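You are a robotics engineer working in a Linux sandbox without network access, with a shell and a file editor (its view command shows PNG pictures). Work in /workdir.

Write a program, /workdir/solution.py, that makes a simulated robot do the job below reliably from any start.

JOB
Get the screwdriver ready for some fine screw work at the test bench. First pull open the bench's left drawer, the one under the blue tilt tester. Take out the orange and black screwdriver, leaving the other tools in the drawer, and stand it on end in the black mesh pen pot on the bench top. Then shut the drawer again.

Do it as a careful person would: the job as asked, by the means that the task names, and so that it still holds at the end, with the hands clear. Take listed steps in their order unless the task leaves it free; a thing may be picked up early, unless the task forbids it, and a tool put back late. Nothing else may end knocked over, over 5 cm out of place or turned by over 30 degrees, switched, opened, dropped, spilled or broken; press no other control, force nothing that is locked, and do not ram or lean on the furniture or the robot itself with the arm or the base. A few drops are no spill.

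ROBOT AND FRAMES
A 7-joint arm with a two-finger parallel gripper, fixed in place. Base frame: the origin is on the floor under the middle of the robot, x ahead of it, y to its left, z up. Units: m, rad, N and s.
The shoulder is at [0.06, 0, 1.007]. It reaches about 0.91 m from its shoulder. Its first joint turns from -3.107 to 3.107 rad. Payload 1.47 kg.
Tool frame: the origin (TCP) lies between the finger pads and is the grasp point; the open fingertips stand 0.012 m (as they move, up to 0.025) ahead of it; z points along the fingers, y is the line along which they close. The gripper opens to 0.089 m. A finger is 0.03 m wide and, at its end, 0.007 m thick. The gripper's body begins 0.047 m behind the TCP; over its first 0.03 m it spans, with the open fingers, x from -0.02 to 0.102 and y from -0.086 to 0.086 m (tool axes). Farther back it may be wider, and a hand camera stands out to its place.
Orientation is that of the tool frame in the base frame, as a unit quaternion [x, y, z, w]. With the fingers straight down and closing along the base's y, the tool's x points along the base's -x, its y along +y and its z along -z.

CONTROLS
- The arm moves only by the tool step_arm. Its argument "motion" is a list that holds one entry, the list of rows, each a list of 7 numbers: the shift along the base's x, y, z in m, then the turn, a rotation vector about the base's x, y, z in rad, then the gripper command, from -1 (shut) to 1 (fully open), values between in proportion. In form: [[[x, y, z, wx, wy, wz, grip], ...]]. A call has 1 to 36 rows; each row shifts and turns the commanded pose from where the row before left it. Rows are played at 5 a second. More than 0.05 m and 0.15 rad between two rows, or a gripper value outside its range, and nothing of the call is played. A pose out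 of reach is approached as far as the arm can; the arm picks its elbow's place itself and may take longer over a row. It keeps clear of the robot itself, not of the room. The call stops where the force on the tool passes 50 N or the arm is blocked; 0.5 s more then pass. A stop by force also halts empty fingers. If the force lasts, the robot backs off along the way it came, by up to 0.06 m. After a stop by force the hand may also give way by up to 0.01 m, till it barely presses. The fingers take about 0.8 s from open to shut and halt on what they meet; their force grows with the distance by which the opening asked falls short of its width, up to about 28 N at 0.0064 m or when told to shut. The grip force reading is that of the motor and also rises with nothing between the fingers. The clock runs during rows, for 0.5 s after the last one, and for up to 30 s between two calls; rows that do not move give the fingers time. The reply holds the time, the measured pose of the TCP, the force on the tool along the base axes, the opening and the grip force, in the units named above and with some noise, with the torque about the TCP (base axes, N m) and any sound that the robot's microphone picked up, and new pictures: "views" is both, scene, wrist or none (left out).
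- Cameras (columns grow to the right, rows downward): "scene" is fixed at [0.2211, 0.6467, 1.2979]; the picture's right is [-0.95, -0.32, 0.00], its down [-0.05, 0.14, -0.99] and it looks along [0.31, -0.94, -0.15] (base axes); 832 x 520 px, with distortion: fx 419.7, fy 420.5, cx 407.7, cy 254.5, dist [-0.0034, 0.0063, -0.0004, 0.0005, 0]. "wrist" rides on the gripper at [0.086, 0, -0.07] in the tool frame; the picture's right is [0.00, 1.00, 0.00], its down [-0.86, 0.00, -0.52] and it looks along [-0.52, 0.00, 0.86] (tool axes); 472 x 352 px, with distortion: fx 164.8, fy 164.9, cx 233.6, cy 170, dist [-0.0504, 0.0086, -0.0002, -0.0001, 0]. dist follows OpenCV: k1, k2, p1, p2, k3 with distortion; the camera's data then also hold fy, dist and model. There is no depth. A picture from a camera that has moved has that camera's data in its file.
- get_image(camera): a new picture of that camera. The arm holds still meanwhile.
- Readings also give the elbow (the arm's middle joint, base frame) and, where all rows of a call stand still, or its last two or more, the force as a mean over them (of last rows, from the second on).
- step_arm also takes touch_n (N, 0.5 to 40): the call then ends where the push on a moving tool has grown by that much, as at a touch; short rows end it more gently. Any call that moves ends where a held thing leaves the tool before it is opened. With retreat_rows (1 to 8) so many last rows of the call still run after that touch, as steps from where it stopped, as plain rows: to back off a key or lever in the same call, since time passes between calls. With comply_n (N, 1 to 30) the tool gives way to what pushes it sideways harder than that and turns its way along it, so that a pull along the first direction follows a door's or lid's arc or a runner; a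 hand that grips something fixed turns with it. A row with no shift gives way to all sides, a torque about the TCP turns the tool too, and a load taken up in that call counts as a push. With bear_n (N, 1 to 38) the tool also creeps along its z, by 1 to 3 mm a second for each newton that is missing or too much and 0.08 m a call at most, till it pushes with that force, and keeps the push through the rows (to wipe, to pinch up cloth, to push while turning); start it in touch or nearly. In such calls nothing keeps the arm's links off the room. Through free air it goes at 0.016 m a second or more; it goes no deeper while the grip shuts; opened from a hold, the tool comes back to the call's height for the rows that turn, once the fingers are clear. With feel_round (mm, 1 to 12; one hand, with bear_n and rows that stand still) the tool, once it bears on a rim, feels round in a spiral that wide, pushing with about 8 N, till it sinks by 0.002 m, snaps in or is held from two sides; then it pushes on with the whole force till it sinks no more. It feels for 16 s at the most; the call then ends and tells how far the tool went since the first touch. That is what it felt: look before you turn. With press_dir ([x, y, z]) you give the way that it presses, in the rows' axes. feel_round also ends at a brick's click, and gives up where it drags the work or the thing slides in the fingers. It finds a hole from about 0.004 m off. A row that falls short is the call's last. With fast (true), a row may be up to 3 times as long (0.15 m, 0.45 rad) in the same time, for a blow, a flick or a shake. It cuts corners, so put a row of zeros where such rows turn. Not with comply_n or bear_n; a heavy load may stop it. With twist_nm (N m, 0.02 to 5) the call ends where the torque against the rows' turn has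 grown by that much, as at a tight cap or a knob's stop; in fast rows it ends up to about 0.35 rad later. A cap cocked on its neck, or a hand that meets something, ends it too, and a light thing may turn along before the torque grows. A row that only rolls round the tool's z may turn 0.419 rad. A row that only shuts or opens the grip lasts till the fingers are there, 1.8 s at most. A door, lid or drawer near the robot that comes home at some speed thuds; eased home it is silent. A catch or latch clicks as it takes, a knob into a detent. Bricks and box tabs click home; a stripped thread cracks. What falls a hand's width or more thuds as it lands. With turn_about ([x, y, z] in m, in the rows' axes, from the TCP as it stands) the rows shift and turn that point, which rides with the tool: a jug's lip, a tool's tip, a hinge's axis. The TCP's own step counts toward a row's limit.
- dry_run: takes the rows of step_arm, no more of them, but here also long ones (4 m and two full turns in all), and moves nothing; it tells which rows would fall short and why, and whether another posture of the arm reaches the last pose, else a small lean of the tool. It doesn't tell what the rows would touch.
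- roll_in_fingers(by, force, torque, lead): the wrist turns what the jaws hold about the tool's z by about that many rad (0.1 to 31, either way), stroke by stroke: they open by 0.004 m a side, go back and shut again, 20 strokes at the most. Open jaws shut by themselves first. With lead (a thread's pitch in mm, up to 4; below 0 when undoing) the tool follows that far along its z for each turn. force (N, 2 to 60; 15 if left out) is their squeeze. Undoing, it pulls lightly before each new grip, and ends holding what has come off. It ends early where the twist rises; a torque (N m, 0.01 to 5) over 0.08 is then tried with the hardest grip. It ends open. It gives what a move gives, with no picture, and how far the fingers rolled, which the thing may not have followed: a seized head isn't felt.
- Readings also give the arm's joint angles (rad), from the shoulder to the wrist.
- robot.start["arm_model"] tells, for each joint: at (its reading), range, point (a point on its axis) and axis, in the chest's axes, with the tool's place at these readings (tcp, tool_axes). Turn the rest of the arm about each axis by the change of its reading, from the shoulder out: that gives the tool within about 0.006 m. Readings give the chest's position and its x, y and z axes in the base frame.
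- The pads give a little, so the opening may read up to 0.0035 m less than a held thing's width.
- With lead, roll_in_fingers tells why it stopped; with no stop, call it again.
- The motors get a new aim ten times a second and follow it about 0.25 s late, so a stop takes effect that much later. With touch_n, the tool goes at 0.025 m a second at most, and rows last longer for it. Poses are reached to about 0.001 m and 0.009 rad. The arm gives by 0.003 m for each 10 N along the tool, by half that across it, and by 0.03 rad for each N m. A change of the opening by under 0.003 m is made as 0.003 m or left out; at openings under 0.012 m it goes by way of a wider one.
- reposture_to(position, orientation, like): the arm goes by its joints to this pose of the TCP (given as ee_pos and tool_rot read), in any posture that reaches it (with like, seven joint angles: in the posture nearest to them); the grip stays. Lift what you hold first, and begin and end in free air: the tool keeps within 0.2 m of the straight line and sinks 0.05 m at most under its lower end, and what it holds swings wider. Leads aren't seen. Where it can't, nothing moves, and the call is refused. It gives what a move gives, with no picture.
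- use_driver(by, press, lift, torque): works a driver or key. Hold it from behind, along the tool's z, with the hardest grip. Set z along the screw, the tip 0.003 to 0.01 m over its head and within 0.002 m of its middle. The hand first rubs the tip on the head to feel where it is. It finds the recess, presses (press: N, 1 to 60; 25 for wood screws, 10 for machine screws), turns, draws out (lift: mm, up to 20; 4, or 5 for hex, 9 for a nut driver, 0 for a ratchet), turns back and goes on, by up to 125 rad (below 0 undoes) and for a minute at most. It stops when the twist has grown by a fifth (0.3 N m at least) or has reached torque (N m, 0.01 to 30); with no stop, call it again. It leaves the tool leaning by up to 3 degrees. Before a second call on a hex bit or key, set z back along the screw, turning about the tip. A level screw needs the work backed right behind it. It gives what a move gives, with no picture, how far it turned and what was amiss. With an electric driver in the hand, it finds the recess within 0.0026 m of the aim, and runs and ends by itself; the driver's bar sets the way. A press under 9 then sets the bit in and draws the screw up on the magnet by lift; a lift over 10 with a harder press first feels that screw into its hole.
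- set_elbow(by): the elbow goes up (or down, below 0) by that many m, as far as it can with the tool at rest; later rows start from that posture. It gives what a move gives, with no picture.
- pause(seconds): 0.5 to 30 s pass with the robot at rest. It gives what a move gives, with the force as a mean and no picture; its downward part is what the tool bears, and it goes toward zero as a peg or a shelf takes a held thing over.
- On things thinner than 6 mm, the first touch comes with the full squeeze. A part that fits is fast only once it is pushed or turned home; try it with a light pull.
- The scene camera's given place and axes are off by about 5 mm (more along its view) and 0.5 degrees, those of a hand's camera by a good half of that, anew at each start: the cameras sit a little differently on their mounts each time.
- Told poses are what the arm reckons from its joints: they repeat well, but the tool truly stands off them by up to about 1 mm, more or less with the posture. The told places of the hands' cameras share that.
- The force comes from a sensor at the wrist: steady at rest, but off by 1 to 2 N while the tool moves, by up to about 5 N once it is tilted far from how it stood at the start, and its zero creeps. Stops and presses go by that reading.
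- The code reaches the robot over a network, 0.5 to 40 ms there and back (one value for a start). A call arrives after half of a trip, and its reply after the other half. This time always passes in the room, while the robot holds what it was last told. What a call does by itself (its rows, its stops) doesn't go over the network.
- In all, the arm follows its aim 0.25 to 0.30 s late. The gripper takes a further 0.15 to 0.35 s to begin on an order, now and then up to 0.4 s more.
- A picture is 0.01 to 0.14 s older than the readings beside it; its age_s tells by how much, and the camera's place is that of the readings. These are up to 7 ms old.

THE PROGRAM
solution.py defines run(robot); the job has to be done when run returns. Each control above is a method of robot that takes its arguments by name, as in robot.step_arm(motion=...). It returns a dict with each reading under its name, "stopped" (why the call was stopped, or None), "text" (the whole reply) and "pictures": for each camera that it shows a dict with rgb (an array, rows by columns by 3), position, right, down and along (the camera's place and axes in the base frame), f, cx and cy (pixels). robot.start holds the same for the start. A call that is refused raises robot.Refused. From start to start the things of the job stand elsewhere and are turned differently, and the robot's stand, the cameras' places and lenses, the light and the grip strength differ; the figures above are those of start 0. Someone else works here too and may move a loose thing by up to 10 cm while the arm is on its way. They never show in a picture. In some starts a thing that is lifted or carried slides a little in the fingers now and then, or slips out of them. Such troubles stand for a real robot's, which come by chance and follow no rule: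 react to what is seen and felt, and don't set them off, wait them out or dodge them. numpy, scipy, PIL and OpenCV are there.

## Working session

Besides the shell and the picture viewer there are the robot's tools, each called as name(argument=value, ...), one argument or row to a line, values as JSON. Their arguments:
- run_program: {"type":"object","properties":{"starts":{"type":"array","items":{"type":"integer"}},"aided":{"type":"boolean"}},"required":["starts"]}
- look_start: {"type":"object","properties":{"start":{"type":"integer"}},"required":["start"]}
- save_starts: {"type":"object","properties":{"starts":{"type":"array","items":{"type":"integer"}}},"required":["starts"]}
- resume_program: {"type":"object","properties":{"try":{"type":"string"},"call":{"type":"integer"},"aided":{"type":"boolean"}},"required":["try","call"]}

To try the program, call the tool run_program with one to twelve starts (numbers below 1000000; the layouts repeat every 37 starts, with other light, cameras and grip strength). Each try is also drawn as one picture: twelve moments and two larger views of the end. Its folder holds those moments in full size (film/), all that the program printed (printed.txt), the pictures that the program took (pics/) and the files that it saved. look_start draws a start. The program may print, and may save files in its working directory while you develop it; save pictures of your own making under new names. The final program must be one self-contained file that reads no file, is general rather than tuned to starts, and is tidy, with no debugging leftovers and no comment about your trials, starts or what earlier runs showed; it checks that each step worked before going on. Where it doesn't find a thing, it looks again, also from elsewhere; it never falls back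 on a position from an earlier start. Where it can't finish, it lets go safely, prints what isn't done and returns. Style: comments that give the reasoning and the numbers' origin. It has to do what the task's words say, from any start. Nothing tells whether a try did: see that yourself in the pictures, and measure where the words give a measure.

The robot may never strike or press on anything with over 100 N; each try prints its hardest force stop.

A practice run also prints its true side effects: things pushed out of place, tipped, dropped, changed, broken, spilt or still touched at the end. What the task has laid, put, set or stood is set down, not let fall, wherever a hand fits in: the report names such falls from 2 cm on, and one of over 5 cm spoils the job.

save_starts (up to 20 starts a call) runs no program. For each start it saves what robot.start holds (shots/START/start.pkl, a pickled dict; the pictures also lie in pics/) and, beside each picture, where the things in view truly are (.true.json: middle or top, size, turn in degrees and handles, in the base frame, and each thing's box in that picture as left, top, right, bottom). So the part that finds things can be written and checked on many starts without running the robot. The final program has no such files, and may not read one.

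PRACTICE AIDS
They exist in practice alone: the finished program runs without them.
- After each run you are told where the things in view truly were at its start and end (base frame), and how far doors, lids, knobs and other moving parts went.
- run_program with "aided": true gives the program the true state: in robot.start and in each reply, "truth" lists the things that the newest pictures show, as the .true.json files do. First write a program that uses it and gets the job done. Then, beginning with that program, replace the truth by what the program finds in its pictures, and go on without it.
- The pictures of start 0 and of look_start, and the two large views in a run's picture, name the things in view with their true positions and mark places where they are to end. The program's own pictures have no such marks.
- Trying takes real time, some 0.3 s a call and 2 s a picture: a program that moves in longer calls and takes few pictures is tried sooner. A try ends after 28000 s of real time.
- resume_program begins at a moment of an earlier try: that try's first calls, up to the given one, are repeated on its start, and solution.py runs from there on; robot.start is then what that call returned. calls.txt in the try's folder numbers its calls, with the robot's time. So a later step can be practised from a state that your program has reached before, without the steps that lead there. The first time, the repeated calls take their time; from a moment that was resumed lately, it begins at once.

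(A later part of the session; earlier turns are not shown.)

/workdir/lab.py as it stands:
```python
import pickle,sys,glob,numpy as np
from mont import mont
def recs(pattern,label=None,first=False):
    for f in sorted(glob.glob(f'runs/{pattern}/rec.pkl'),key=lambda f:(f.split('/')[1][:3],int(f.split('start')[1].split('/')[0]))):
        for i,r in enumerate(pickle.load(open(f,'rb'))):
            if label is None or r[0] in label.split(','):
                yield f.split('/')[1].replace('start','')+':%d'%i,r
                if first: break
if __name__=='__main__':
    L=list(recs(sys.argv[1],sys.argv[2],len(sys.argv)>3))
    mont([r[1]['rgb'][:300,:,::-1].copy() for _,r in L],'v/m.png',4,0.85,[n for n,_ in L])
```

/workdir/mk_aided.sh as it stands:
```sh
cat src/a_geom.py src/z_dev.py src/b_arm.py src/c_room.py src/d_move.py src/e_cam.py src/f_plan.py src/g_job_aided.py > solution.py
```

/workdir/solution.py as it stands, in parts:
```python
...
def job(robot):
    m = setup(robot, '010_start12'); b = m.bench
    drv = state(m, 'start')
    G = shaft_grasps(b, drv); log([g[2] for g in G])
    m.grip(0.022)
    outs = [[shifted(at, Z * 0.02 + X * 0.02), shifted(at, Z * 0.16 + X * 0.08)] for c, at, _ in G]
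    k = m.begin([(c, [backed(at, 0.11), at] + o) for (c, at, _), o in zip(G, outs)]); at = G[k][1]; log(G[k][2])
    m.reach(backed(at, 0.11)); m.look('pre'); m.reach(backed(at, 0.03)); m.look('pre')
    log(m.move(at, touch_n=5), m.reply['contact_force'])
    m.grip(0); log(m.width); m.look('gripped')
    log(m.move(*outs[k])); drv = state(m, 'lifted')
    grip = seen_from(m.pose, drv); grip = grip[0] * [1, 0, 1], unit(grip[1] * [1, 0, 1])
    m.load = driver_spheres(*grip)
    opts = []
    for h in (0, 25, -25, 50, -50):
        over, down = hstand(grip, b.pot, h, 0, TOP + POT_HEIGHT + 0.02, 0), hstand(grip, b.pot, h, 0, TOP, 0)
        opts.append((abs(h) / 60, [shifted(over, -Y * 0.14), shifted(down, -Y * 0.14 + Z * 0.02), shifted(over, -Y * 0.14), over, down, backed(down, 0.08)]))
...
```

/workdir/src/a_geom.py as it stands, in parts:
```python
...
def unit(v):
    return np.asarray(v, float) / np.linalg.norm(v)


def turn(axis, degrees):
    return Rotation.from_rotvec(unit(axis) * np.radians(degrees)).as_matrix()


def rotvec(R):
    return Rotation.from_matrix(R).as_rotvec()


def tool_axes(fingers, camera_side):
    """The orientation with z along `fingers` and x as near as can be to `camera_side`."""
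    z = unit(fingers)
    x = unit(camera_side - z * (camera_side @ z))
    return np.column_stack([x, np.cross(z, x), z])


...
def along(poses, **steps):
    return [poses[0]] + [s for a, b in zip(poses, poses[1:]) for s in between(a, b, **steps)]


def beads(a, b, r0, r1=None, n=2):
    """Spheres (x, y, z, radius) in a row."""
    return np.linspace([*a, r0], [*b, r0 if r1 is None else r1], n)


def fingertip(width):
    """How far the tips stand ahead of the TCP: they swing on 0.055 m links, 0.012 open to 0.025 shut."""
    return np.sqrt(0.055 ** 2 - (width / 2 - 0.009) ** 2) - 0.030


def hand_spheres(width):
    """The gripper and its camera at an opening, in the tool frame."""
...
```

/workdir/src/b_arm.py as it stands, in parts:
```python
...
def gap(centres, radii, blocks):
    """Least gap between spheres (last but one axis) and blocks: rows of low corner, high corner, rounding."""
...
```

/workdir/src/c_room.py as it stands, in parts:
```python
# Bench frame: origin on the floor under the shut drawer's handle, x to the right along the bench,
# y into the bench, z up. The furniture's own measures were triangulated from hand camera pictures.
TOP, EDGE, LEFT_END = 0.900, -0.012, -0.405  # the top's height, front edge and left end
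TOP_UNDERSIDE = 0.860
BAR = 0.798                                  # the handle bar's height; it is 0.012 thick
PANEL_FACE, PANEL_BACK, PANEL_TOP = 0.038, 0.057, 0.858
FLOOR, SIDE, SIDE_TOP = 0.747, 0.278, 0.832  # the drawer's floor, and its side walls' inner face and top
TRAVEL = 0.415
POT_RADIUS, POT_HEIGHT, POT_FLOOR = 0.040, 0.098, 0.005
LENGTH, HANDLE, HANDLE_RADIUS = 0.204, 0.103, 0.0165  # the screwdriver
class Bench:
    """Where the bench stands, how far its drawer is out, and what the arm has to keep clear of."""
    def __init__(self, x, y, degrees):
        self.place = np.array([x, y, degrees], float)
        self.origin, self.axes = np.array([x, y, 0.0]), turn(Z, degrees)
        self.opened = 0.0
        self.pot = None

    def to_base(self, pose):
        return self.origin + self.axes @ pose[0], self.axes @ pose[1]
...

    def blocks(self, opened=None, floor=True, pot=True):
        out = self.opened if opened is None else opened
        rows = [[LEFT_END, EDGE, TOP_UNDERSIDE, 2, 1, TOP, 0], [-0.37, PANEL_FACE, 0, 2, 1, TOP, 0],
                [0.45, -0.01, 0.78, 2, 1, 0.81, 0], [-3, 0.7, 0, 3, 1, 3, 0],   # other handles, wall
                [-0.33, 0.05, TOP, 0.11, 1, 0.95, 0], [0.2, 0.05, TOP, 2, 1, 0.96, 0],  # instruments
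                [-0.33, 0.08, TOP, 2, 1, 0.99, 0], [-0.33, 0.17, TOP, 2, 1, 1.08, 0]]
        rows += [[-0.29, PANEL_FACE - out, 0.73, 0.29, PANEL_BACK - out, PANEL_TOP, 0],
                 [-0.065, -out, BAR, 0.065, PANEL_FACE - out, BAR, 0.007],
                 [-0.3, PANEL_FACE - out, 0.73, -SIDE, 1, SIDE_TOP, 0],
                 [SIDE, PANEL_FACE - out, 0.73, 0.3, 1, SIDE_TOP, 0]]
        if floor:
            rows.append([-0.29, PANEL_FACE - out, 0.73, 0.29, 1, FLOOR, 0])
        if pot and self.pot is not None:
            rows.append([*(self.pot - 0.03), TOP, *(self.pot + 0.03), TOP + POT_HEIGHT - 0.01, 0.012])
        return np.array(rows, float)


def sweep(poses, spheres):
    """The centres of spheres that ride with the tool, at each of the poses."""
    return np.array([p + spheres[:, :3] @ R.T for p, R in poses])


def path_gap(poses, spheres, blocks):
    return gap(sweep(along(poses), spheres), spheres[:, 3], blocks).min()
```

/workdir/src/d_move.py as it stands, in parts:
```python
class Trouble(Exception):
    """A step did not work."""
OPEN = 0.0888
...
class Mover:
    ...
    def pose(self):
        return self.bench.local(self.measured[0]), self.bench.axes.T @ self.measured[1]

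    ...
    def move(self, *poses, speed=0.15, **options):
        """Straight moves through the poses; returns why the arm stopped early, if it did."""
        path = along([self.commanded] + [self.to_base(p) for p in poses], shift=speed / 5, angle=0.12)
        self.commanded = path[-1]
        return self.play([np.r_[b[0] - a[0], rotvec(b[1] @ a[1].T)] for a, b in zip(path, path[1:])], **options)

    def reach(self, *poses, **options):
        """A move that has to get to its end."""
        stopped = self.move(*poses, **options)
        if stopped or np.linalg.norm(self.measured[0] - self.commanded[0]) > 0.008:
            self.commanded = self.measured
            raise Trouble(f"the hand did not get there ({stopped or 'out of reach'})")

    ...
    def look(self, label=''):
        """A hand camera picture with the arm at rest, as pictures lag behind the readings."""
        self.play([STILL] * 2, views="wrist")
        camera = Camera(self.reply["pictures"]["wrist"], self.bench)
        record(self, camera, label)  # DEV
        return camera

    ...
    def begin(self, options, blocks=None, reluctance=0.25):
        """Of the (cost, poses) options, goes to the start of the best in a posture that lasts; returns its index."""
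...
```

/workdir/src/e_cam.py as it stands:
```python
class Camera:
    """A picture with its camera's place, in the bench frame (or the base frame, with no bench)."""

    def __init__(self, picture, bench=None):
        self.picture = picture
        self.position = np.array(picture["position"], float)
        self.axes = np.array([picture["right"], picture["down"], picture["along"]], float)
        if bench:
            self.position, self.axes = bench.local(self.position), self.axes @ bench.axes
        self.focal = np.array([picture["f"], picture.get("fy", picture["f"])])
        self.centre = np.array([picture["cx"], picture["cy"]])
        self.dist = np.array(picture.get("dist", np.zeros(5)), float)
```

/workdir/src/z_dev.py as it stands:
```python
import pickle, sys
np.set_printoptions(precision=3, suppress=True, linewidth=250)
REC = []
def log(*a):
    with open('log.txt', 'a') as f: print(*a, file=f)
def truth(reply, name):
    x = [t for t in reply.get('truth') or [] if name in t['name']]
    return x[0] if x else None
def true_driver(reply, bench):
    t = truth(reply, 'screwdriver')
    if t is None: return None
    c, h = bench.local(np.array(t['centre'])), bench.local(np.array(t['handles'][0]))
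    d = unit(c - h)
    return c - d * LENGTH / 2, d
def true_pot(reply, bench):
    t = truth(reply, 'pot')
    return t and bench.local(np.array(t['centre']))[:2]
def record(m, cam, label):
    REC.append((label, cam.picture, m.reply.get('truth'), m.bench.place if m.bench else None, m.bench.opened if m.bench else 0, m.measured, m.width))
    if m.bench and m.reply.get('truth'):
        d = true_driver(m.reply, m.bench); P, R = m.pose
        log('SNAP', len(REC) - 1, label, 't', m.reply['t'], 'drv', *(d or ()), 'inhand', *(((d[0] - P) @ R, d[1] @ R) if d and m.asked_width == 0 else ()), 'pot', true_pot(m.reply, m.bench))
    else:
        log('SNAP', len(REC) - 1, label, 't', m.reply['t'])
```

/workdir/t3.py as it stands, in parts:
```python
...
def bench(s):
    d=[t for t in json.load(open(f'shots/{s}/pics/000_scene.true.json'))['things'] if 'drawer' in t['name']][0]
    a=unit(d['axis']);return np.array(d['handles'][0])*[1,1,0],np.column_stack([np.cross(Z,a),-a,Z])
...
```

View /workdir/v/m.png

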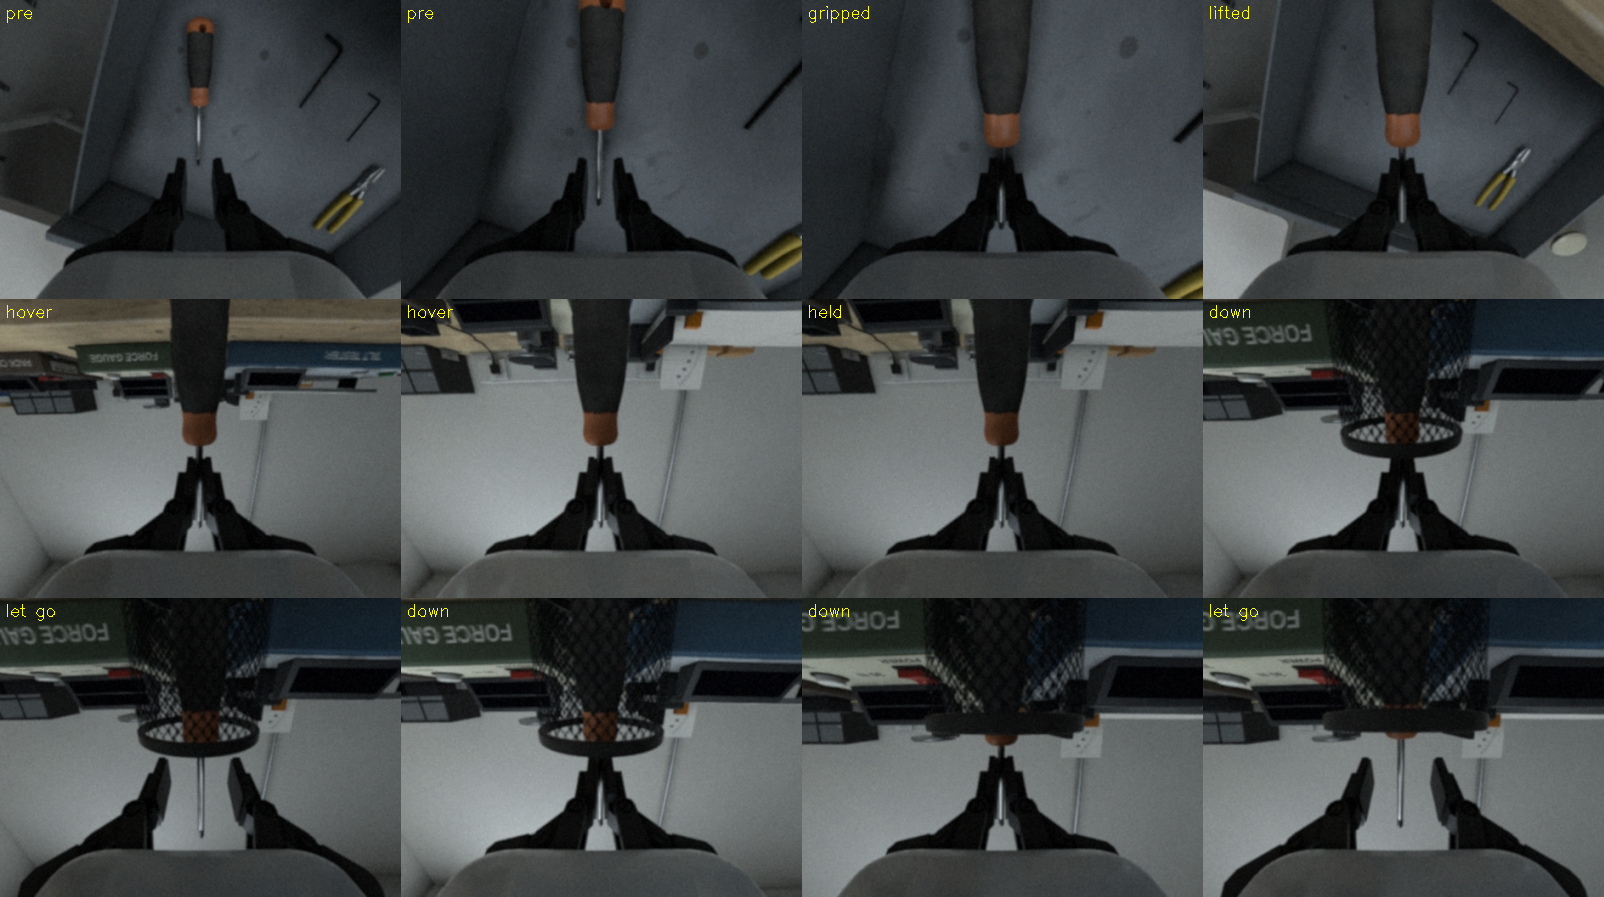

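```bash
cd /workdir; cat > src/f_plan.py <<'EOF'
def pitched(degrees, camera_side=Z, yaw=0):
    """Fingers towards the bench, so many degrees below level, then turned about the vertical."""
    return turn(Z, yaw) @ turn(X, -degrees) @ tool_axes(Y, camera_side)


def backed(pose, by):
    return pose[0] - pose[1][:, 2] * by, pose[1]


def shifted(pose, by):
    return pose[0] + by, pose[1]


def seen_from(pose, driver):
    return (driver[0] - pose[0]) @ pose[1], driver[1] @ pose[1]


def carried_by(pose, grip):
    return pose[0] + pose[1] @ grip[0], pose[1] @ grip[1]


def driver_spheres(butt, d):
    return np.vstack([beads(butt + d * 0.015, butt + d * (HANDLE - 0.012), 0.0155, 0.012, 6),
                      beads(butt + d * HANDLE, butt + d * (LENGTH - 0.004), 0.004, n=9)])


def tool_gap(centres, radii, tools):
    """Least gap between spheres and the spheres that stand for the other tools."""
    apart = np.linalg.norm(centres[..., None, :] - tools[:, :3], axis=-1) - radii[:, None] - tools[:, 3]
    return apart.min(initial=1)


Grasp = namedtuple("Grasp", "cost pose opening thickness overlap room")
ON_SHAFT = 0.124  # from the butt: the handle, half a finger's width and 0.006 to spare
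APPROACH = 0.11


def grasps(bench, driver, spots, sides, pitches, rolls):
    """Ways to grip the lying screwdriver, best first. A spot is (distance from the butt, thickness, opening);
    side -1 has the camera over the handle. The hand leans along the screwdriver by pitch and across it by roll."""
    butt, d = driver
    walls, solids, found = bench.blocks(floor=False), bench.blocks(), []
    for (spot, thickness, opening), side in product(spots, sides):
        hand = hand_spheres(opening)
        tips, bulk = hand[hand[:, 2] > -0.005], hand[hand[:, 3] > 0.012]
        for pitch, roll in product(pitches, rolls):
            R = turn(d, roll) @ tool_axes(tool_axes(d, -Z)[:, 0], side * d) @ turn(Y, -pitch)
            for overlap in np.arange(0.016, 0.0039, -0.001):  # as deep as the fingertips can go past the axis
                at = backed((butt + d * (spot + abs(pitch) / 5000), R), fingertip(opening) - overlap)
                ends = sweep([at], tips)
                if min(gap(ends, tips[:, 3], solids)[0], tool_gap(ends, tips[:, 3], bench.tools)) > 0.0015:
                    break
            else:
                continue
            room = min(path_gap([backed(at, APPROACH), at], hand, walls), path_gap([at], bulk, solids))
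            if room > 0.002:
                cost = abs(roll) / 30 + max(0, 0.014 - room) * 150 + max(0, 0.011 - overlap) * 300
                found.append(Grasp(cost + abs(pitch + 10) / 30, at, opening, thickness, overlap, room))
    return sorted(found, key=lambda g: g.cost)


def carrying_grasps(bench, driver):
    """Sure grips on the shaft. With the camera over the handle, the hand sees how the screwdriver sits in it."""
    found = grasps(bench, driver, [(ON_SHAFT, 0.006, 0.02)], [-1], (0, -10, -20, -30), (0, -7, 7, -14, 14, -21, 21))
    return [g for g in found if g.overlap > 0.0085 and g.room > 0.007]


def shifting_grasps(bench, driver):
    """Any grip that will do for moving the screwdriver a short way."""
    spots = [(0.035, 0.033, 0.044), (0.06, 0.031, 0.042), (ON_SHAFT, 0.006, 0.015), (0.15, 0.006, 0.015)]
    return grasps(bench, driver, spots, (-1, 1), range(-30, 31, 10), range(-42, 43, 7))


def shifts(bench, driver, grasp):
    """Paths, with their costs, that take the screwdriver to a clear part of the drawer's floor."""
    butt, d = driver
    at, walls = grasp.pose, bench.blocks(floor=False)
    grip = seen_from(at, driver)
    body, hand = driver_spheres(*grip), hand_spheres(grasp.opening)
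    both = np.vstack([body, hand])
    needed = min(0.005, path_gap([at], both, walls) - 0.001)
    steps = np.arange(-0.15, 0.151, 0.025)
    moves = sorted(product(steps, steps, (0, -25, 25)), key=lambda m: np.hypot(m[0], m[1]) + abs(m[2]) / 600)
    for dx, dy, yaw in moves:
        end = at[0] + [dx, dy, 0], turn(Z, yaw) @ at[1]
        butt, d = carried_by(end, grip)
        upright = backed((butt + d * ON_SHAFT, tool_axes(-Z, -d) @ turn(Y, 10)), 0.013)
        if not bench.in_drawer(butt) or path_gap([backed(upright, APPROACH), upright], hand, walls) < 0.02:
            continue
        path = [shifted(at, Z * 0.012), shifted(end, Z * 0.012), end]  # high enough to pass over flat tools
        if path_gap([at] + path, both, walls) > needed and path_gap([end], body, walls) > 0.015:
            passing = tool_gap(sweep(along(path[:2]), both), both[:, 3], bench.tools)
            landing = tool_gap(sweep([end], both), both[:, 3], bench.tools)
            yield 4 * np.hypot(dx, dy) + abs(yaw) / 100 + 200 * (max(0, 0.002 - passing) + max(0, 0.012 - landing)), path


def way_out(at, driver):
    """From the grasp to free air over the drawer."""
    butt, d = driver
    if butt[2] > TOP_UNDERSIDE:
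        return [shifted(at, Z * 0.03), shifted(at, Z * 0.14)]
    out = min(0, EDGE - 0.05 - max(butt[1], butt[1] + d[1] * LENGTH), -0.1 - at[0][1])
    clear = backed(shifted(at, Z * 0.025 + Y * out), 0.01)
    return [shifted(at, Z * 0.02), clear, backed(shifted(clear, Z * (0.89 - clear[0][2])), 0.04)]


def standing(grip, pot, heading, height, tilt=0):
    """The tool's pose that holds the screwdriver tip up, with its butt over the pot's middle at that height."""
    R = turn(Z, heading) @ turn(X, -tilt) @ tool_axes(Z, Y) @ tool_axes(grip[1], Z).T
    return np.r_[pot, height] - R @ grip[0], R


OVER_RIM = TOP + POT_HEIGHT + 0.022


def way_in(grip, pot, heading):
    """Poses before the pot, over it, and on its floor."""
    over = standing(grip, pot, heading, OVER_RIM)
    return [shifted(over, -Y * 0.08), over, standing(grip, pot, heading, TOP + POT_FLOOR)]


def carries(bench, start, grip, body):
    """Paths, with their costs and headings, from `start` to where the camera sees the pot past the handle."""
    load, blocks = np.vstack([body, driver_spheres(*grip)]), bench.blocks()
    needed = min(0.015, path_gap([start], load, blocks) - 0.002)
    for heading in (0, 25, -25, 50, -50):
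        rest = way_in(grip, bench.pot, heading)
        rest.append(backed(rest[-1], 0.08))
        if path_gap(rest, body, blocks) < 0.006:
            continue
        aside = -0.1 if heading >= 0 else 0.1
        sight = shifted(standing(grip, bench.pot, heading, 0.99, 50), turn(Z, heading / 2) @ [aside, -0.21, 0])
        w = rotvec(sight[1] @ start[1].T)
        for w in [w] + ([w - unit(w) * 2 * np.pi] if np.linalg.norm(w) > 2 else []):
            half = (start[0] + sight[0]) / 2 + Z * 0.02, Rotation.from_rotvec(w / 2).as_matrix() @ start[1]
            if path_gap([start, half, sight, rest[0]], load, blocks) > needed:
                yield abs(heading) / 60 + np.linalg.norm(w) / 6, heading, [start, half, sight], rest
EOF
python3 - <<'EOF'
s=open('/workdir/src/a_geom.py').read()
open('/workdir/src/a_geom.py','w').write('from collections import namedtuple\n'+s)
s=open('/workdir/src/c_room.py').read()
s=s.replace("        self.pot = None\n","        self.pot = None\n        self.tools = np.zeros((0, 4))  # spheres over the other tools in the drawer\n")
s=s.replace("    def blocks(self","""    def in_drawer(self, point):
        return abs(point[0]) < SIDE and PANEL_BACK - self.opened < point[1] < 0.1 and FLOOR - 0.01 < point[2] < PANEL_TOP

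    def blocks(self""")
s=s.replace("0.040, 0.098, 0.005","0.040, 0.098, 0.004")
open('/workdir/src/c_room.py','w').write(s)
EOF
cat src/a_geom.py src/z_dev.py src/b_arm.py src/c_room.py src/d_move.py src/e_cam.py src/f_plan.py > solution.py
cat > t4.py <<'EOF'
from solution import *
from lab import recs
import time
f=lambda g,drv:'c%.1f s%.3f side%+d ov%.3f room%.3f z%s'%(g.cost,(g.pose[0]-drv[0])@drv[1],np.sign(g.pose[1][:,0]@drv[1]),g.overlap,g.room,np.round(g.pose[1][:,2],2))
for n,r in list(recs('010*','drawer',True))+list(recs('007*','drawer',True)):
    b=Bench(*r[3]); b.opened=0.415; b.pot=np.array([.155,.019])
    drv=true_driver({'truth':r[2]},b); t=time.time(); G=carrying_grasps(b,drv)
    print(n,len(G),G and f(G[0],drv),'%.1f'%(time.time()-t))
    if not G:
        G=shifting_grasps(b,drv); t1=time.time()
        print('     shift',len(G),[f(g,drv) for g in G[:2]],'%.1f'%(t1-t))
        if G:
            S=list(shifts(b,drv,G[0])); S.sort(key=lambda s:s[0]); print('       ',len(S),S and (S[0][0],S[0][1][-1][0]-G[0].pose[0]),'%.1f'%(time.time()-t1))
EOF
python3 t4.py
```

```text
010_0:4 1 c1.9 s0.124 side-1 ov0.010 room0.009 z[ 0.1   0.22 -0.97] 0.1
010_2:4 9 c0.0 s0.128 side-1 ov0.011 room0.052 z[ 0.12  0.13 -0.98] 0.1
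010_4:4 0 [] 0.1
     shift 79 ['c1.7 s0.035 side+1 ov0.010 room0.008 z[-0.12  0.04 -0.99]', 'c1.8 s0.035 side+1 ov0.011 room0.002 z[-0.05 -0.17 -0.98]'] 2.3
        56 (np.float64(0.19999999999999984), array([ 0.05, -0.  ,  0.  ])) 0.4
010_6:4 0 [] 0.1
     shift 84 ['c2.2 s0.124 side-1 ov0.008 room0.018 z[ 0.08 -0.46 -0.88]', 'c2.2 s0.124 side+1 ov0.008 room0.018 z[ 0.08 -0.46 -0.88]'] 2.3
        164 (np.float64(0.19999999999999984), array([-0.  ,  0.05,  0.  ])) 0.5
010_7:4 1 c1.7 s0.124 side-1 ov0.010 room0.010 z[ 0.09  0.23 -0.97] 0.1
010_8:4 9 c0.0 s0.128 side-1 ov0.011 room0.052 z[-0.08 -0.15 -0.98] 0.1
010_10:4 9 c0.0 s0.128 side-1 ov0.011 room0.052 z[-0.04 -0.17 -0.98] 0.1
010_11:4 8 c0.0 s0.128 side-1 ov0.011 room0.020 z[ 0.01  0.17 -0.98] 0.1
010_12:4 9 c0.0 s0.128 side-1 ov0.011 room0.052 z[-0.08  0.16 -0.98] 0.1
010_13:4 0 [] 0.1
     shift 34 ['c3.4 s0.123 side+1 ov0.006 room0.007 z[-0.48 -0.1  -0.87]', 'c3.5 s0.124 side-1 ov0.008 room0.005 z[-0.46  0.07 -0.88]'] 2.1
        65 (np.float64(0.2999999999999998), array([ 0.075, -0.   ,  0.   ])) 0.3
010_15:4 9 c0.0 s0.128 side-1 ov0.011 room0.052 z[-0.17  0.05 -0.98] 0.1
010_16:4 0 [] 0.1
     shift 89 ['c2.1 s0.123 side+1 ov0.007 room0.013 z[ 0.12 -0.38 -0.92]', 'c2.1 s0.124 side-1 ov0.009 room0.011 z[-0.06 -0.35 -0.93]'] 2.1
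        125 (np.float64(0.19999999999999984), array([-0.  ,  0.05,  0.  ])) 0.4
007_1:6 0 [] 0.1
     shift 34 ['c1.3 s0.034 side-1 ov0.010 room0.016 z[-0.28  0.19 -0.94]', 'c1.6 s0.035 side-1 ov0.010 room0.009 z[ 0.07  0.1  -0.99]'] 2.1
        57 (np.float64(0.41231056256176607), array([ 0.025, -0.1  ,  0.   ])) 0.4
007_3:6 9 c0.0 s0.128 side-1 ov0.011 room0.035 z[ 0.05 -0.16 -0.98] 0.1
007_5:6 9 c0.0 s0.128 side-1 ov0.011 room0.039 z[ 0.09 -0.15 -0.98] 0.1
007_9:6 0 [] 0.1
     shift 35 ['c2.6 s0.034 side+1 ov0.005 room0.012 z[-0.28 -0.09 -0.96]', 'c2.7 s0.034 side+1 ov0.008 room0.004 z[-0.17 -0.13 -0.98]'] 2.0
        49 (np.float64(0.3162277660168377), array([0.075, 0.025, 0.   ])) 0.3
007_14:6 0 [] 0.1
     shift 24 ['c3.2 s0.124 side-1 ov0.006 room0.019 z[-0.19  0.64 -0.74]', 'c3.2 s0.124 side+1 ov0.006 room0.019 z[-0.19  0.64 -0.74]'] 2.0
        108 (np.float64(0.30000000000000004), array([-0.   , -0.075,  0.   ])) 0.4
```

```bash
cd /workdir; cat > src/h_job.py <<'EOF'
BY_HANDLE = 0.14  # further out, the handle comes too near the robot's stand; the front panel is held from above instead


class Job(Mover):

    def go(self, options, purpose, **more):
        index = self.begin(options, **more)
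        if index is None:
            raise Trouble(f"the arm has no clear way to {purpose}")
        return index

    def view(self, x, y, z, pitch, yaw=0, label=''):
        self.go([(abs(more) / 30, [(np.array([x, y, z]), pitched(pitch, Z, yaw + more))])
                 for more in (0, -15, 15, -30, 30)], "look")
        return self.look(label)

    def pinch(self, thickness, what):
        """Shuts the fingers and checks by their opening that they hold what they should."""
        self.grip(0)
        log('pinch', what, self.width, self.reply['contact_force'])  # DEV
        if not -0.0045 < self.width - thickness < 0.004:
            raise Trouble(f"the fingers did not close on the {what}")

    def back_off(self, opening, by):
        self.commanded = self.measured
        self.grip(opening)
        self.reach(backed(self.pose, by), speed=0.1)

    # The drawer

    def slide_by_handle(self, goal):
        bench, options = self.bench, []
        for side, yaw in product((X, -X), (0, -12, 12, -24, 24)):
            R = pitched(12, side, yaw)  # any steeper and the hand would meet the top's overhang
            at, end = (backed((Z * BAR - Y * out, R), 0.003) for out in (bench.opened, goal))
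            options.append((abs(yaw) / 30, [backed(at, 0.06), at, end, backed(end, 0.05)]))
        self.grip(0.036)
        before, at, end, _ = options[self.go(options, "the drawer's handle")][1]
        try:
            self.reach(before, backed(at, 0.035))
            self.reach(at, touch_n=6)
            self.pinch(0.012, "drawer's handle")
            if goal > 0:
                self.move(end, speed=0.06, comply_n=10)
            else:  # eased home, until the frame stops it
                self.move(shifted(end, -Y * 0.015), speed=0.06, comply_n=10)
                self.commanded = self.measured
                self.move(shifted(self.pose, Y * 0.03), speed=0.02, touch_n=10)
            if self.width > 0.007:
                bench.opened += at[0][1] - self.pose[0][1]
            log('slid', self.pose[0], self.width, self.reply['contact_force'], self.reply['stopped'])  # DEV
            if abs(bench.opened - goal) > 0.012:
                raise Trouble("the drawer did not follow the hand")
        finally:
            self.back_off(0.036, 0.05)

    def slide_by_panel(self, goal):
        bench, options = self.bench, []
        middle, thickness = (PANEL_FACE + PANEL_BACK) / 2, 0.022
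        for side, x in product((X, -X), (0, -0.1, -0.2)):
            at, end = ((np.array([x, middle - out, PANEL_TOP - 0.002]), tool_axes(-Z, side))
                       for out in (bench.opened, goal))
            options.append((abs(x) * 4, [backed(at, 0.06), at, end, backed(end, 0.06)]))
        self.grip(0.046)
        blocks = bench.blocks(opened=max(goal, bench.opened))
        before, at, end, _ = options[self.go(options, "the drawer's front", blocks=blocks)][1]
        try:
            self.reach(before, backed(at, 0.035))
            self.reach(at, touch_n=6)
            self.pinch(thickness, "drawer's front")
            self.grip(thickness + 0.005)  # a loose hold cannot bind on the runners
            self.move(shifted(end, Y * np.sign(goal - bench.opened) * 0.02), speed=0.07)
            self.move(end, touch_n=8)
            self.pinch(thickness, "drawer's front")
            bench.opened = middle - self.pose[0][1]
            if abs(bench.opened - goal) > 0.02:
                raise Trouble("the drawer stuck on its way")
        finally:
            self.back_off(0.046, 0.06)

    # The screwdriver

    def take(self, driver, grasp):
        """From above the grasp, steers onto the screwdriver by two closer looks and grips it."""
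        at = grasp.pose
        for back, allowed in ((APPROACH, 0.015), (0.04, 0.007)):
            self.reach(backed(at, back))
            now = fit_lying([self.look('pre')], driver)
            if now is None or ends_apart(now, driver) > allowed:
                raise Trouble("the screwdriver is not where it was")
            spin = tool_axes(now[1], Z) @ tool_axes(driver[1], Z).T
            at, driver = (now[0] + spin @ (at[0] - driver[0]), spin @ at[1]), now
        self.reach(backed(at, 0.025))
        if self.move(at, speed=0.015, touch_n=4):
            short = np.linalg.norm(self.pose[0] - at[0])
            log('touched short by', short, grasp.overlap, self.reply['contact_force'])  # DEV
            if grasp.overlap - short < 0.003:
                raise Trouble("the fingers met something above the screwdriver")
            self.reach(backed(self.pose, 0.0005))
        self.pinch(grasp.thickness, "screwdriver")
        self.hold(seen_from(self.pose, driver))
        self.look('gripped')  # DEV
        return self.pose

    def hold(self, grip):
        self.held = grip
        self.load = driver_spheres(*grip) if grip else np.zeros((0, 4))

    def carry(self, *poses, **options):
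        """A move with the screwdriver, which may slip out on the way."""
        stopped = self.move(*poses, **options)
        if self.width < 0.002:
            log('LOST', stopped)  # DEV
            self.hold(None)
            raise Trouble("the screwdriver slipped out of the fingers")
        if stopped and "touch_n" not in options:
            raise Trouble(f"the arm was stopped ({stopped})")
        return stopped

    def look_in_hand(self, label=''):
        """Finds how the screwdriver now sits in the fingers, as it may have slid."""
        camera = self.look(label)
        grip = fit_held(camera, self.pose, self.held)
        if grip is None:
            raise Trouble("the screwdriver has slid too far in the fingers")
        self.hold(grip)
        return camera

    def shift(self, driver):
        """Moves the screwdriver away from the drawer's walls or other tools, to where the shaft can be gripped well."""
        choices = shifting_grasps(self.bench, driver)
        choices = choices[min(self.misses, len(choices) // 2):][:6]  # a grip that has failed is not tried again
        options, chosen = [], []
        for grasp in choices:
            for cost, path in sorted(shifts(self.bench, driver, grasp), key=lambda s: s[0])[:3]:
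                options.append((grasp.cost + cost, [backed(grasp.pose, APPROACH), grasp.pose, *path]))
                chosen.append(grasp)
        self.grip(0.02)
        index = self.go(options, "the screwdriver")
        grasp, path = chosen[index], options[index][1][2:]
        log('shift', seen_from(grasp.pose, driver), grasp[2:], grasp.pose[1][:, 2], path[-1][0] - grasp.pose[0])  # DEV
        self.grip(grasp.opening)
        self.misses += 1
        correction = self.take(driver, grasp)[0] - grasp.pose[0]
        path = [shifted(pose, correction) for pose in path]
        self.way_back = path[1:]
        self.carry(*path[:2], speed=0.06)
        self.carry(path[2], touch_n=5)
        self.hold(None)
        self.misses = 0
        self.back_off(grasp.opening, APPROACH)

    def pick(self, driver, choices):
        bench, options, chosen = self.bench, [], []
        walls = bench.blocks(floor=False)
        for grasp in choices[:6]:
            at = grasp.pose
            grip, out = seen_from(at, driver), way_out(at, driver)
            load = np.vstack([self.body, driver_spheres(*grip)])
            if path_gap([at] + out, load, walls) > min(0.002, path_gap([at], load, walls) - 0.002):
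                for cost, _, path, rest in carries(bench, out[-1], grip, self.body):
                    options.append((grasp.cost + cost, [backed(at, APPROACH), at] + out + path[1:] + rest))
                    chosen.append(grasp)
        self.grip(choices[0].opening)
        index = self.begin(options)
        if index is None:
            return False
        grasp = chosen[index]
        log('pick', seen_from(grasp.pose, driver), grasp[2:], grasp.pose[1][:, 2])  # DEV
        at = self.take(driver, grasp)
        out = way_out(at, driver)
        self.way_back = out[::-1] + [at]
        self.carry(*out)
        self.look_in_hand('lifted')
        return True

    def put_in_pot(self):
        bench = self.bench
        for _ in range(3):
            ways = list(carries(bench, self.pose, self.held, self.body))
            options = [(cost, path + rest) for cost, _, path, rest in ways]
            _, heading, path, _ = ways[self.go(options, "the pen pot", reluctance=2)]
            log('heading', heading)  # DEV
            self.carry(*path[1:])
            pot = locate_pot([self.look_in_hand('sight')], bench.pot)
            if pot is None:
                raise Trouble("the pen pot is not where it was")
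            moved, bench.pot = np.linalg.norm(pot - bench.pot), pot
            if moved > 0.03:
                continue
            self.carry(*way_in(self.held, pot, heading)[:2], speed=0.1)
            self.look_in_hand('over')
            self.carry(way_in(self.held, pot, heading)[1])
            blocked = self.carry(standing(self.held, pot, heading, TOP + POT_FLOOR + 0.015), touch_n=3)
            around = locate_pot([self.look_in_hand('in')], pot, 0.03)
            butt = carried_by(self.pose, self.held)[0]
            if not blocked and around is not None and np.linalg.norm(around - butt[:2]) < POT_RADIUS - 0.012:
                self.carry(standing(self.held, (pot + around) / 2, heading, TOP + POT_FLOOR + 0.008), speed=0.03)
                if self.carry(shifted(self.pose, -Z * 0.022), speed=0.006, touch_n=2):
                    self.look('down')  # DEV
                    self.hold(None)
                    self.grip(0.03)
                    self.back_off(OPEN, 0.09)
                    return
            self.carry(shifted(self.pose, Z * (OVER_RIM - carried_by(self.pose, self.held)[0][2])), speed=0.06)
            self.carry(shifted(self.pose, -Y * 0.08))
        raise Trouble("the screwdriver would not go into the pen pot")

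    def free_hand(self):
        """Lays what the hand holds back where it came from, and withdraws."""
        if self.held and self.width > 0.002:
            if self.pose[0][2] > TOP and self.pose[0][1] > EDGE - 0.05:  # out of the pot, and off the bench
                self.move(shifted(self.pose, Z * max(0, OVER_RIM + ON_SHAFT - self.pose[0][2])), speed=0.06)
                self.move(shifted(self.pose, -Y * 0.12))
            if self.pose[0][2] > PANEL_TOP:
                self.go([(0, self.way_back)], "the drawer")
                self.move(*self.way_back[:-1], touch_n=8)
            self.move(self.way_back[-1], touch_n=8)
        self.hold(None)
        self.back_off(max(self.asked_width, self.width + 0.01), 0.08)

    def find_screwdriver(self):
        bench, cameras = self.bench, []
        self.grip(OPEN)
        for place in ((-0.02, -0.29, 1.02, 62), (-0.14, -0.27, 0.99, 58), (0.12, -0.27, 0.99, 58),
                      (bench.pot[0] - 0.1, -0.16, 1.1, 30), (bench.pot[0] + 0.02, -0.2, 1.02, 15)):
            cameras.append(self.view(*place, label='find'))
            driver = locate_driver(cameras)
            if driver and (len(cameras) > 1):
                bench.tools = other_tools(cameras[0], bench, driver)
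                return driver
        raise Trouble("the screwdriver is nowhere to be seen")

    def stands_in_pot(self):
        cameras = [self.look('away'), self.view(self.bench.pot[0] - 0.1, -0.16, 1.1, 30, label='check')]
        pot = locate_pot(cameras, self.bench.pot)
        self.bench.pot = self.bench.pot if pot is None else pot
        driver = locate_driver(cameras)
        return driver and in_pot(self.bench.pot, driver)

    def stand_screwdriver(self):
        self.misses = 0
        for _ in range(10):
            driver = self.find_screwdriver()
            if in_pot(self.bench.pot, driver):
                return
            try:
                choices = carrying_grasps(self.bench, driver)
                if choices and self.pick(driver, choices):
                    self.put_in_pot()
                    if self.stands_in_pot():
                        return
                else:
                    self.shift(driver)
            except Trouble as trouble:
                log('!!!', trouble)  # DEV
                self.free_hand()
        raise Trouble("it did not work in ten goes")


def ends_apart(a, b):
    return max(np.linalg.norm(a[0] - b[0] + s * (a[1] - b[1])) for s in (0, ON_SHAFT))


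def in_pot(pot, driver):
    low = min(driver[0], driver[0] + driver[1] * LENGTH, key=lambda end: end[2])
    return np.linalg.norm(low[:2] - pot) < POT_RADIUS and abs(low[2] - TOP) < 0.02 and abs(driver[1][2]) > 0.8
EOF
cat > src/i_aided.py <<'EOF'
def exact_driver(cam):
    t = truth(cam.reply, 'screwdriver')
    if t is None: return None
    butt, d = true_driver(cam.reply, cam.bench)
    if abs(d[2]) < 0.05:
        e = cam.bench.axes.T @ turn(Z, t['yaw']) @ X; e *= np.sign(e @ d)
        butt, d = butt + (d - e) * LENGTH / 2, e
    return butt, d
def fit_lying(cams, guess): return exact_driver(cams[-1])
def locate_driver(cams): return next((d for d in map(exact_driver, cams[::-1]) if d), None)
def fit_held(cam, pose, guess):
    g = seen_from(pose, exact_driver(cam)); g = g[0] * [1, 0, 1], unit(g[1] * [1, 0, 1])
    if g[1] @ guess[1] < 0.999: log('!!! SLID', guess, g)
    return g if g[1][0] < -0.75 else None
def locate_pot(cams, near, reach=0.13): return true_pot(cams[-1].reply, cams[-1].bench)
def other_tools(cam, bench, driver): return np.zeros((0, 4))

def run(robot):
    try:
        m = Job(robot); m.hold(None)
        t = truth(m.reply, 'drawer'); a = unit(t['axis'])
        m.bench = b = Bench(*t['handles'][0][:2], round(np.degrees(np.arctan2(a[1], a[0])) - 270))
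        b.pot = np.array([0.155, 0.019])
        m.view(-0.12, -0.17, 1.12, 45, label='bench')
        b.pot = locate_pot([m.view(0.0, -0.17, 0.95, 25, label='bench')], None)
        m.slide_by_handle(BY_HANDLE)
        m.slide_by_panel(TRAVEL)
        m.stand_screwdriver()
        m.slide_by_panel(BY_HANDLE)
        m.slide_by_handle(0)
        m.view(0.05, -0.19, 0.98, 15, label='end')
        log('END', truth(m.reply, 'screwdriver'))
    except Trouble as e:
        log('!!! GAVE UP', e)
    finally:
        pickle.dump(REC, open('rec.pkl', 'wb'))
EOF
sed -i 's/^    REC.append((label, cam.picture/    cam.reply, cam.bench = m.reply, m.bench\n&/' src/z_dev.py
echo 'cat src/a_geom.py src/z_dev.py src/b_arm.py src/c_room.py src/d_move.py src/e_cam.py src/f_plan.py src/h_job.py src/i_aided.py > solution.py' > mk_aided.sh; sh mk_aided.sh; python3 -c "import solution"
```

```text
(no output)
```

run_program(
  starts=[7,13,14,9,17,18],
  aided=true,
)

```text
start 7: the program ran to its end; ended at 210 s after 121 calls; force stops 0; side effects: none; picture: runs/014_start7/film.png
truly, at the start (base frame, m): left test bench drawer middle [0.661, -0.54, 0.778], slid to 0.0 (shut 0.0, open 0.415); pen pot middle [0.435, -0.534, 0.949], turned -45.0 degrees
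truly, at the end (base frame, m): left test bench drawer middle [0.661, -0.54, 0.778], slid to -0.0 (shut 0.0, open 0.415); cross screwdriver middle [0.429, -0.528, 1.005], turned 137.0 degrees; pen pot middle [0.435, -0.534, 0.949], turned -45.0 degrees; gauge power switch middle [0.429, -0.641, 0.95], turned to -7.0 degrees (shut -7.0, open 7.0); return key middle [0.722, -0.347, 0.943], slid to -0.0 (shut 0.0, open 0.005); zero key middle [0.362, -0.708, 0.948], slid to -0.0 (shut 0.0, open 0.005); start key middle [0.765, -0.304, 0.943], slid to -0.0 (shut 0.0, open 0.005); tilt plate middle [0.745, -0.485, 0.978], turned to -0.0 degrees (shut 0.0, open 45.0); tilt tester power switch middle [0.807, -0.262, 0.945], turned to -7.0 degrees (shut -7.0, open 7.0)
truly, parts that move: left test bench drawer slides from 0 (shut) to 415 (open) mm: 0 at the start, 0 to 415 on the way, -0 at the end; tilt tester power switch turns from -7 (shut) to 7 (open) degrees: -7 at the start, -7 to -7 on the way, -7 at the end; start key slides from 0 (shut) to 5 (open) mm: -0 at the start, -0 to -0 on the way, -0 at the end; return key slides from 0 (shut) to 5 (open) mm: -0 at the start, -0 to -0 on the way, -0 at the end; tilt plate turns from 0 (shut) to 45 (open) degrees: -0 at the start, -0 to -0 on the way, -0 at the end; gauge power switch turns from -7 (shut) to 7 (open) degrees: -7 at the start, -7 to -7 on the way, -7 at the end; zero key slides from 0 (shut) to 5 (open) mm: -0 at the start, -0 to -0 on the way, -0 at the end; gauge pad slides from 0 (shut) to 20 (open) mm: -0 at the start, -0 to -0 on the way, -0 at the end

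start 13: the program ran to its end; ended at 194 s after 110 calls; force stops 0; side effects: none; picture: runs/014_start13/film.png
truly, at the start (base frame, m): left test bench drawer middle [0.235, -0.799, 0.778], slid to 0.0 (shut 0.0, open 0.415); pen pot middle [0.08, -0.635, 0.949], turned -90.0 degrees
truly, at the end (base frame, m): left test bench drawer middle [0.235, -0.799, 0.778], slid to 0.0001 (shut 0.0, open 0.415); cross screwdriver middle [0.08, -0.627, 1.005], turned 85.0 degrees; pen pot middle [0.08, -0.635, 0.949], turned -90.0 degrees; return key middle [0.415, -0.706, 0.943], slid to -0.0 (shut 0.0, open 0.005); zero key middle [-0.095, -0.706, 0.948], slid to -0.0 (shut 0.0, open 0.005); start key middle [0.475, -0.706, 0.943], slid to -0.0 (shut 0.0, open 0.005); tilt plate middle [0.333, -0.82, 0.978], turned to -0.0 degrees (shut 0.0, open 45.0); tilt tester power switch middle [0.535, -0.706, 0.945], turned to -7.0 degrees (shut -7.0, open 7.0)
truly, parts that move: left test bench drawer slides from 0 (shut) to 415 (open) mm: 0 at the start, 0 to 415 on the way, 0.1 at the end; return key slides from 0 (shut) to 5 (open) mm: -0 at the start, -0 to -0 on the way, -0 at the end; start key slides from 0 (shut) to 5 (open) mm: -0 at the start, -0 to -0 on the way, -0 at the end; tilt tester power switch turns from -7 (shut) to 7 (open) degrees: -7 at the start, -7 to -7 on the way, -7 at the end; tilt plate turns from 0 (shut) to 45 (open) degrees: -0 at the start, -0 to -0 on the way, -0 at the end; gauge power switch turns from -7 (shut) to 7 (open) degrees: -7 at the start, -7 to -7 on the way, -7 at the end; zero key slides from 0 (shut) to 5 (open) mm: -0 at the start, -0 to -0 on the way, -0 at the end; gauge pad slides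 from 0 (shut) to 20 (open) mm: -0 at the start, -0 to -0 on the way, -0 at the end

start 14: the program ran to its end; ended at 209 s after 116 calls; force stops 0; side effects: none; picture: runs/014_start14/film.png
truly, at the start (base frame, m): left test bench drawer middle [0.799, 0.135, 0.778], slid to 0.0 (shut 0.0, open 0.415); pen pot middle [0.635, -0.02, 0.949], turned 0.0 degrees
truly, at the end (base frame, m): left test bench drawer middle [0.799, 0.135, 0.778], slid to 0.0 (shut 0.0, open 0.415); cross screwdriver middle [0.631, -0.02, 1.005], turned 167.0 degrees; pen pot middle [0.635, -0.02, 0.949], turned 0.0 degrees; gauge power switch middle [0.706, -0.1, 0.95], turned to -7.0 degrees (shut -7.0, open 7.0); return key middle [0.706, 0.315, 0.943], slid to -0.0 (shut 0.0, open 0.005); zero key middle [0.706, -0.195, 0.948], slid to -0.0 (shut 0.0, open 0.005); start key middle [0.706, 0.375, 0.943], slid to -0.0 (shut 0.0, open 0.005); tilt plate middle [0.82, 0.233, 0.978], turned to -0.0 degrees (shut 0.0, open 45.0); tilt tester power switch middle [0.706, 0.435, 0.945], turned to -7.0 degrees (shut -7.0, open 7.0)
truly, parts that move: left test bench drawer slides from 0 (shut) to 415 (open) mm: 0 at the start, 0 to 415 on the way, 0 at the end; gauge power switch turns from -7 (shut) to 7 (open) degrees: -7 at the start, -7 to -7 on the way, -7 at the end; zero key slides from 0 (shut) to 5 (open) mm: -0 at the start, -0 to -0 on the way, -0 at the end; gauge pad slides from 0 (shut) to 20 (open) mm: -0 at the start, -0 to -0 on the way, -0 at the end; return key slides from 0 (shut) to 5 (open) mm: -0 at the start, -0 to -0 on the way, -0 at the end; start key slides from 0 (shut) to 5 (open) mm: -0 at the start, -0 to -0 on the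 way, -0 at the end; tilt tester power switch turns from -7 (shut) to 7 (open) degrees: -7 at the start, -7 to -7 on the way, -7 at the end; tilt plate turns from 0 (shut) to 45 (open) degrees: -0 at the start, -0 to -0 on the way, -0 at the end

start 9: the program ran to its end; ended at 199 s after 111 calls; force stops 0; side effects: none; picture: runs/014_start9/film.png
truly, at the start (base frame, m): left test bench drawer middle [0.661, -0.469, 0.778], slid to 0.0 (shut 0.0, open 0.415); pen pot middle [0.435, -0.463, 0.949], turned -45.0 degrees; gauge power switch middle [0.429, -0.57, 0.95], turned to -7.0 degrees (shut -7.0, open 7.0)
truly, at the end (base frame, m): left test bench drawer middle [0.661, -0.469, 0.778], slid to 0.0 (shut 0.0, open 0.415); cross screwdriver middle [0.43, -0.458, 1.005], turned 130.0 degrees; pen pot middle [0.435, -0.463, 0.949], turned -45.0 degrees; return key middle [0.722, -0.276, 0.943], slid to -0.0 (shut 0.0, open 0.005); zero key middle [0.362, -0.637, 0.948], slid to -0.0 (shut 0.0, open 0.005); start key middle [0.764, -0.234, 0.943], slid to -0.0 (shut 0.0, open 0.005); tilt plate middle [0.745, -0.415, 0.978], turned to -0.0 degrees (shut 0.0, open 45.0); tilt tester power switch middle [0.807, -0.191, 0.945], turned to -7.0 degrees (shut -7.0, open 7.0)
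truly, parts that move: left test bench drawer slides from 0 (shut) to 415 (open) mm: 0 at the start, 0 to 414.8 on the way, 0 at the end; gauge power switch turns from -7 (shut) to 7 (open) degrees: -7 at the start, -7 to -7 on the way, -7 at the end; return key slides from 0 (shut) to 5 (open) mm: -0 at the start, -0 to -0 on the way, -0 at the end; zero key slides from 0 (shut) to 5 (open) mm: -0 at the start, -0 to -0 on the way, -0 at the end; tilt plate turns from 0 (shut) to 45 (open) degrees: -0 at the start, -0 to -0 on the way, -0 at the end; start key slides from 0 (shut) to 5 (open) mm: -0 at the start, -0 to -0 on the way, -0 at the end; tilt tester power switch turns from -7 (shut) to 7 (open) degrees: -7 at the start, -7 to -7 on the way, -7 at the end; gauge pad slides from 0 (shut) to 20 (open) mm: -0 at the start, -0 to -0 on the way, -0 at the end

start 17: the program ran to its end; ended at 384 s after 226 calls; force stops 0; side effects: none; picture: runs/014_start17/film.png
truly, at the start (base frame, m): left test bench drawer middle [0.767, -0.504, 0.778], slid to 0.0 (shut 0.0, open 0.415); pen pot middle [0.541, -0.498, 0.949], turned -45.0 degrees
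truly, at the end (base frame, m): left test bench drawer middle [0.473, -0.211, 0.778], slid to 0.4149 (shut 0.0, open 0.415); cross screwdriver middle [0.579, -0.117, 0.755], turned 137.0 degrees; pen pot middle [0.541, -0.498, 0.949], turned -45.0 degrees; thick hex key middle [0.594, -0.25, 0.749], turned -47.0 degrees; thin hex key middle [0.502, -0.321, 0.749], turned -43.0 degrees; pliers middle [0.379, -0.371, 0.755], turned -39.0 degrees; tilt plate middle [0.851, -0.45, 0.978], turned to -0.0 degrees (shut 0.0, open 45.0)
truly, parts that move: left test bench drawer slides from 0 (shut) to 415 (open) mm: 0 at the start, 0 to 415 on the way, 414.9 at the end; gauge power switch turns from -7 (shut) to 7 (open) degrees: -7 at the start, -7 to -7 on the way, -7 at the end; tilt tester power switch turns from -7 (shut) to 7 (open) degrees: -7 at the start, -7 to -7 on the way, -7 at the end; tilt plate turns from 0 (shut) to 45 (open) degrees: -0 at the start, -0 to -0 on the way, -0 at the end; return key slides from 0 (shut) to 5 (open) mm: -0 at the start, -0 to -0 on the way, -0 at the end; start key slides from 0 (shut) to 5 (open) mm: -0 at the start, -0 to -0 on the way, -0 at the end; zero key slides from 0 (shut) to 5 (open) mm: -0 at the start, -0 to -0 on the way, -0 at the end; gauge pad slides from 0 (shut) to 20 (open) mm: -0 at the start, -0 to -0 on the way, -0 at the end

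start 18: the program ran to its end; ended at 192 s after 112 calls; force stops 0; side effects: none; picture: runs/014_start18/film.png
truly, at the start (base frame, m): left test bench drawer middle [0.661, -0.469, 0.778], slid to 0.0 (shut 0.0, open 0.415); pen pot middle [0.435, -0.463, 0.949], turned -45.0 degrees
truly, at the end (base frame, m): left test bench drawer middle [0.661, -0.469, 0.778], slid to -0.0 (shut 0.0, open 0.415); cross screwdriver middle [0.43, -0.462, 1.005], turned 144.0 degrees; pen pot middle [0.435, -0.463, 0.949], turned -45.0 degrees; gauge power switch middle [0.429, -0.57, 0.95], turned to -7.0 degrees (shut -7.0, open 7.0); return key middle [0.722, -0.276, 0.943], slid to -0.0 (shut 0.0, open 0.005); zero key middle [0.361, -0.637, 0.948], slid to -0.0 (shut 0.0, open 0.005); start key middle [0.764, -0.234, 0.943], slid to -0.0 (shut 0.0, open 0.005); tilt plate middle [0.745, -0.415, 0.978], turned to -0.0 degrees (shut 0.0, open 45.0); tilt tester power switch middle [0.807, -0.192, 0.945], turned to -7.0 degrees (shut -7.0, open 7.0)
truly, parts that move: left test bench drawer slides from 0 (shut) to 415 (open) mm: 0 at the start, 0 to 415 on the way, -0 at the end; return key slides from 0 (shut) to 5 (open) mm: -0 at the start, -0 to -0 on the way, -0 at the end; start key slides from 0 (shut) to 5 (open) mm: -0 at the start, -0 to -0 on the way, -0 at the end; tilt tester power switch turns from -7 (shut) to 7 (open) degrees: -7 at the start, -7 to -7 on the way, -7 at the end; tilt plate turns from 0 (shut) to 45 (open) degrees: -0 at the start, -0 to -0 on the way, -0 at the end; gauge power switch turns from -7 (shut) to 7 (open) degrees: -7 at the start, -7 to -7 on the way, -7 at the end; zero key slides from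 0 (shut) to 5 (open) mm: -0 at the start, -0 to -0 on the way, -0 at the end; gauge pad slides from 0 (shut) to 20 (open) mm: -0 at the start, -0 to -0 on the way, -0 at the end
```

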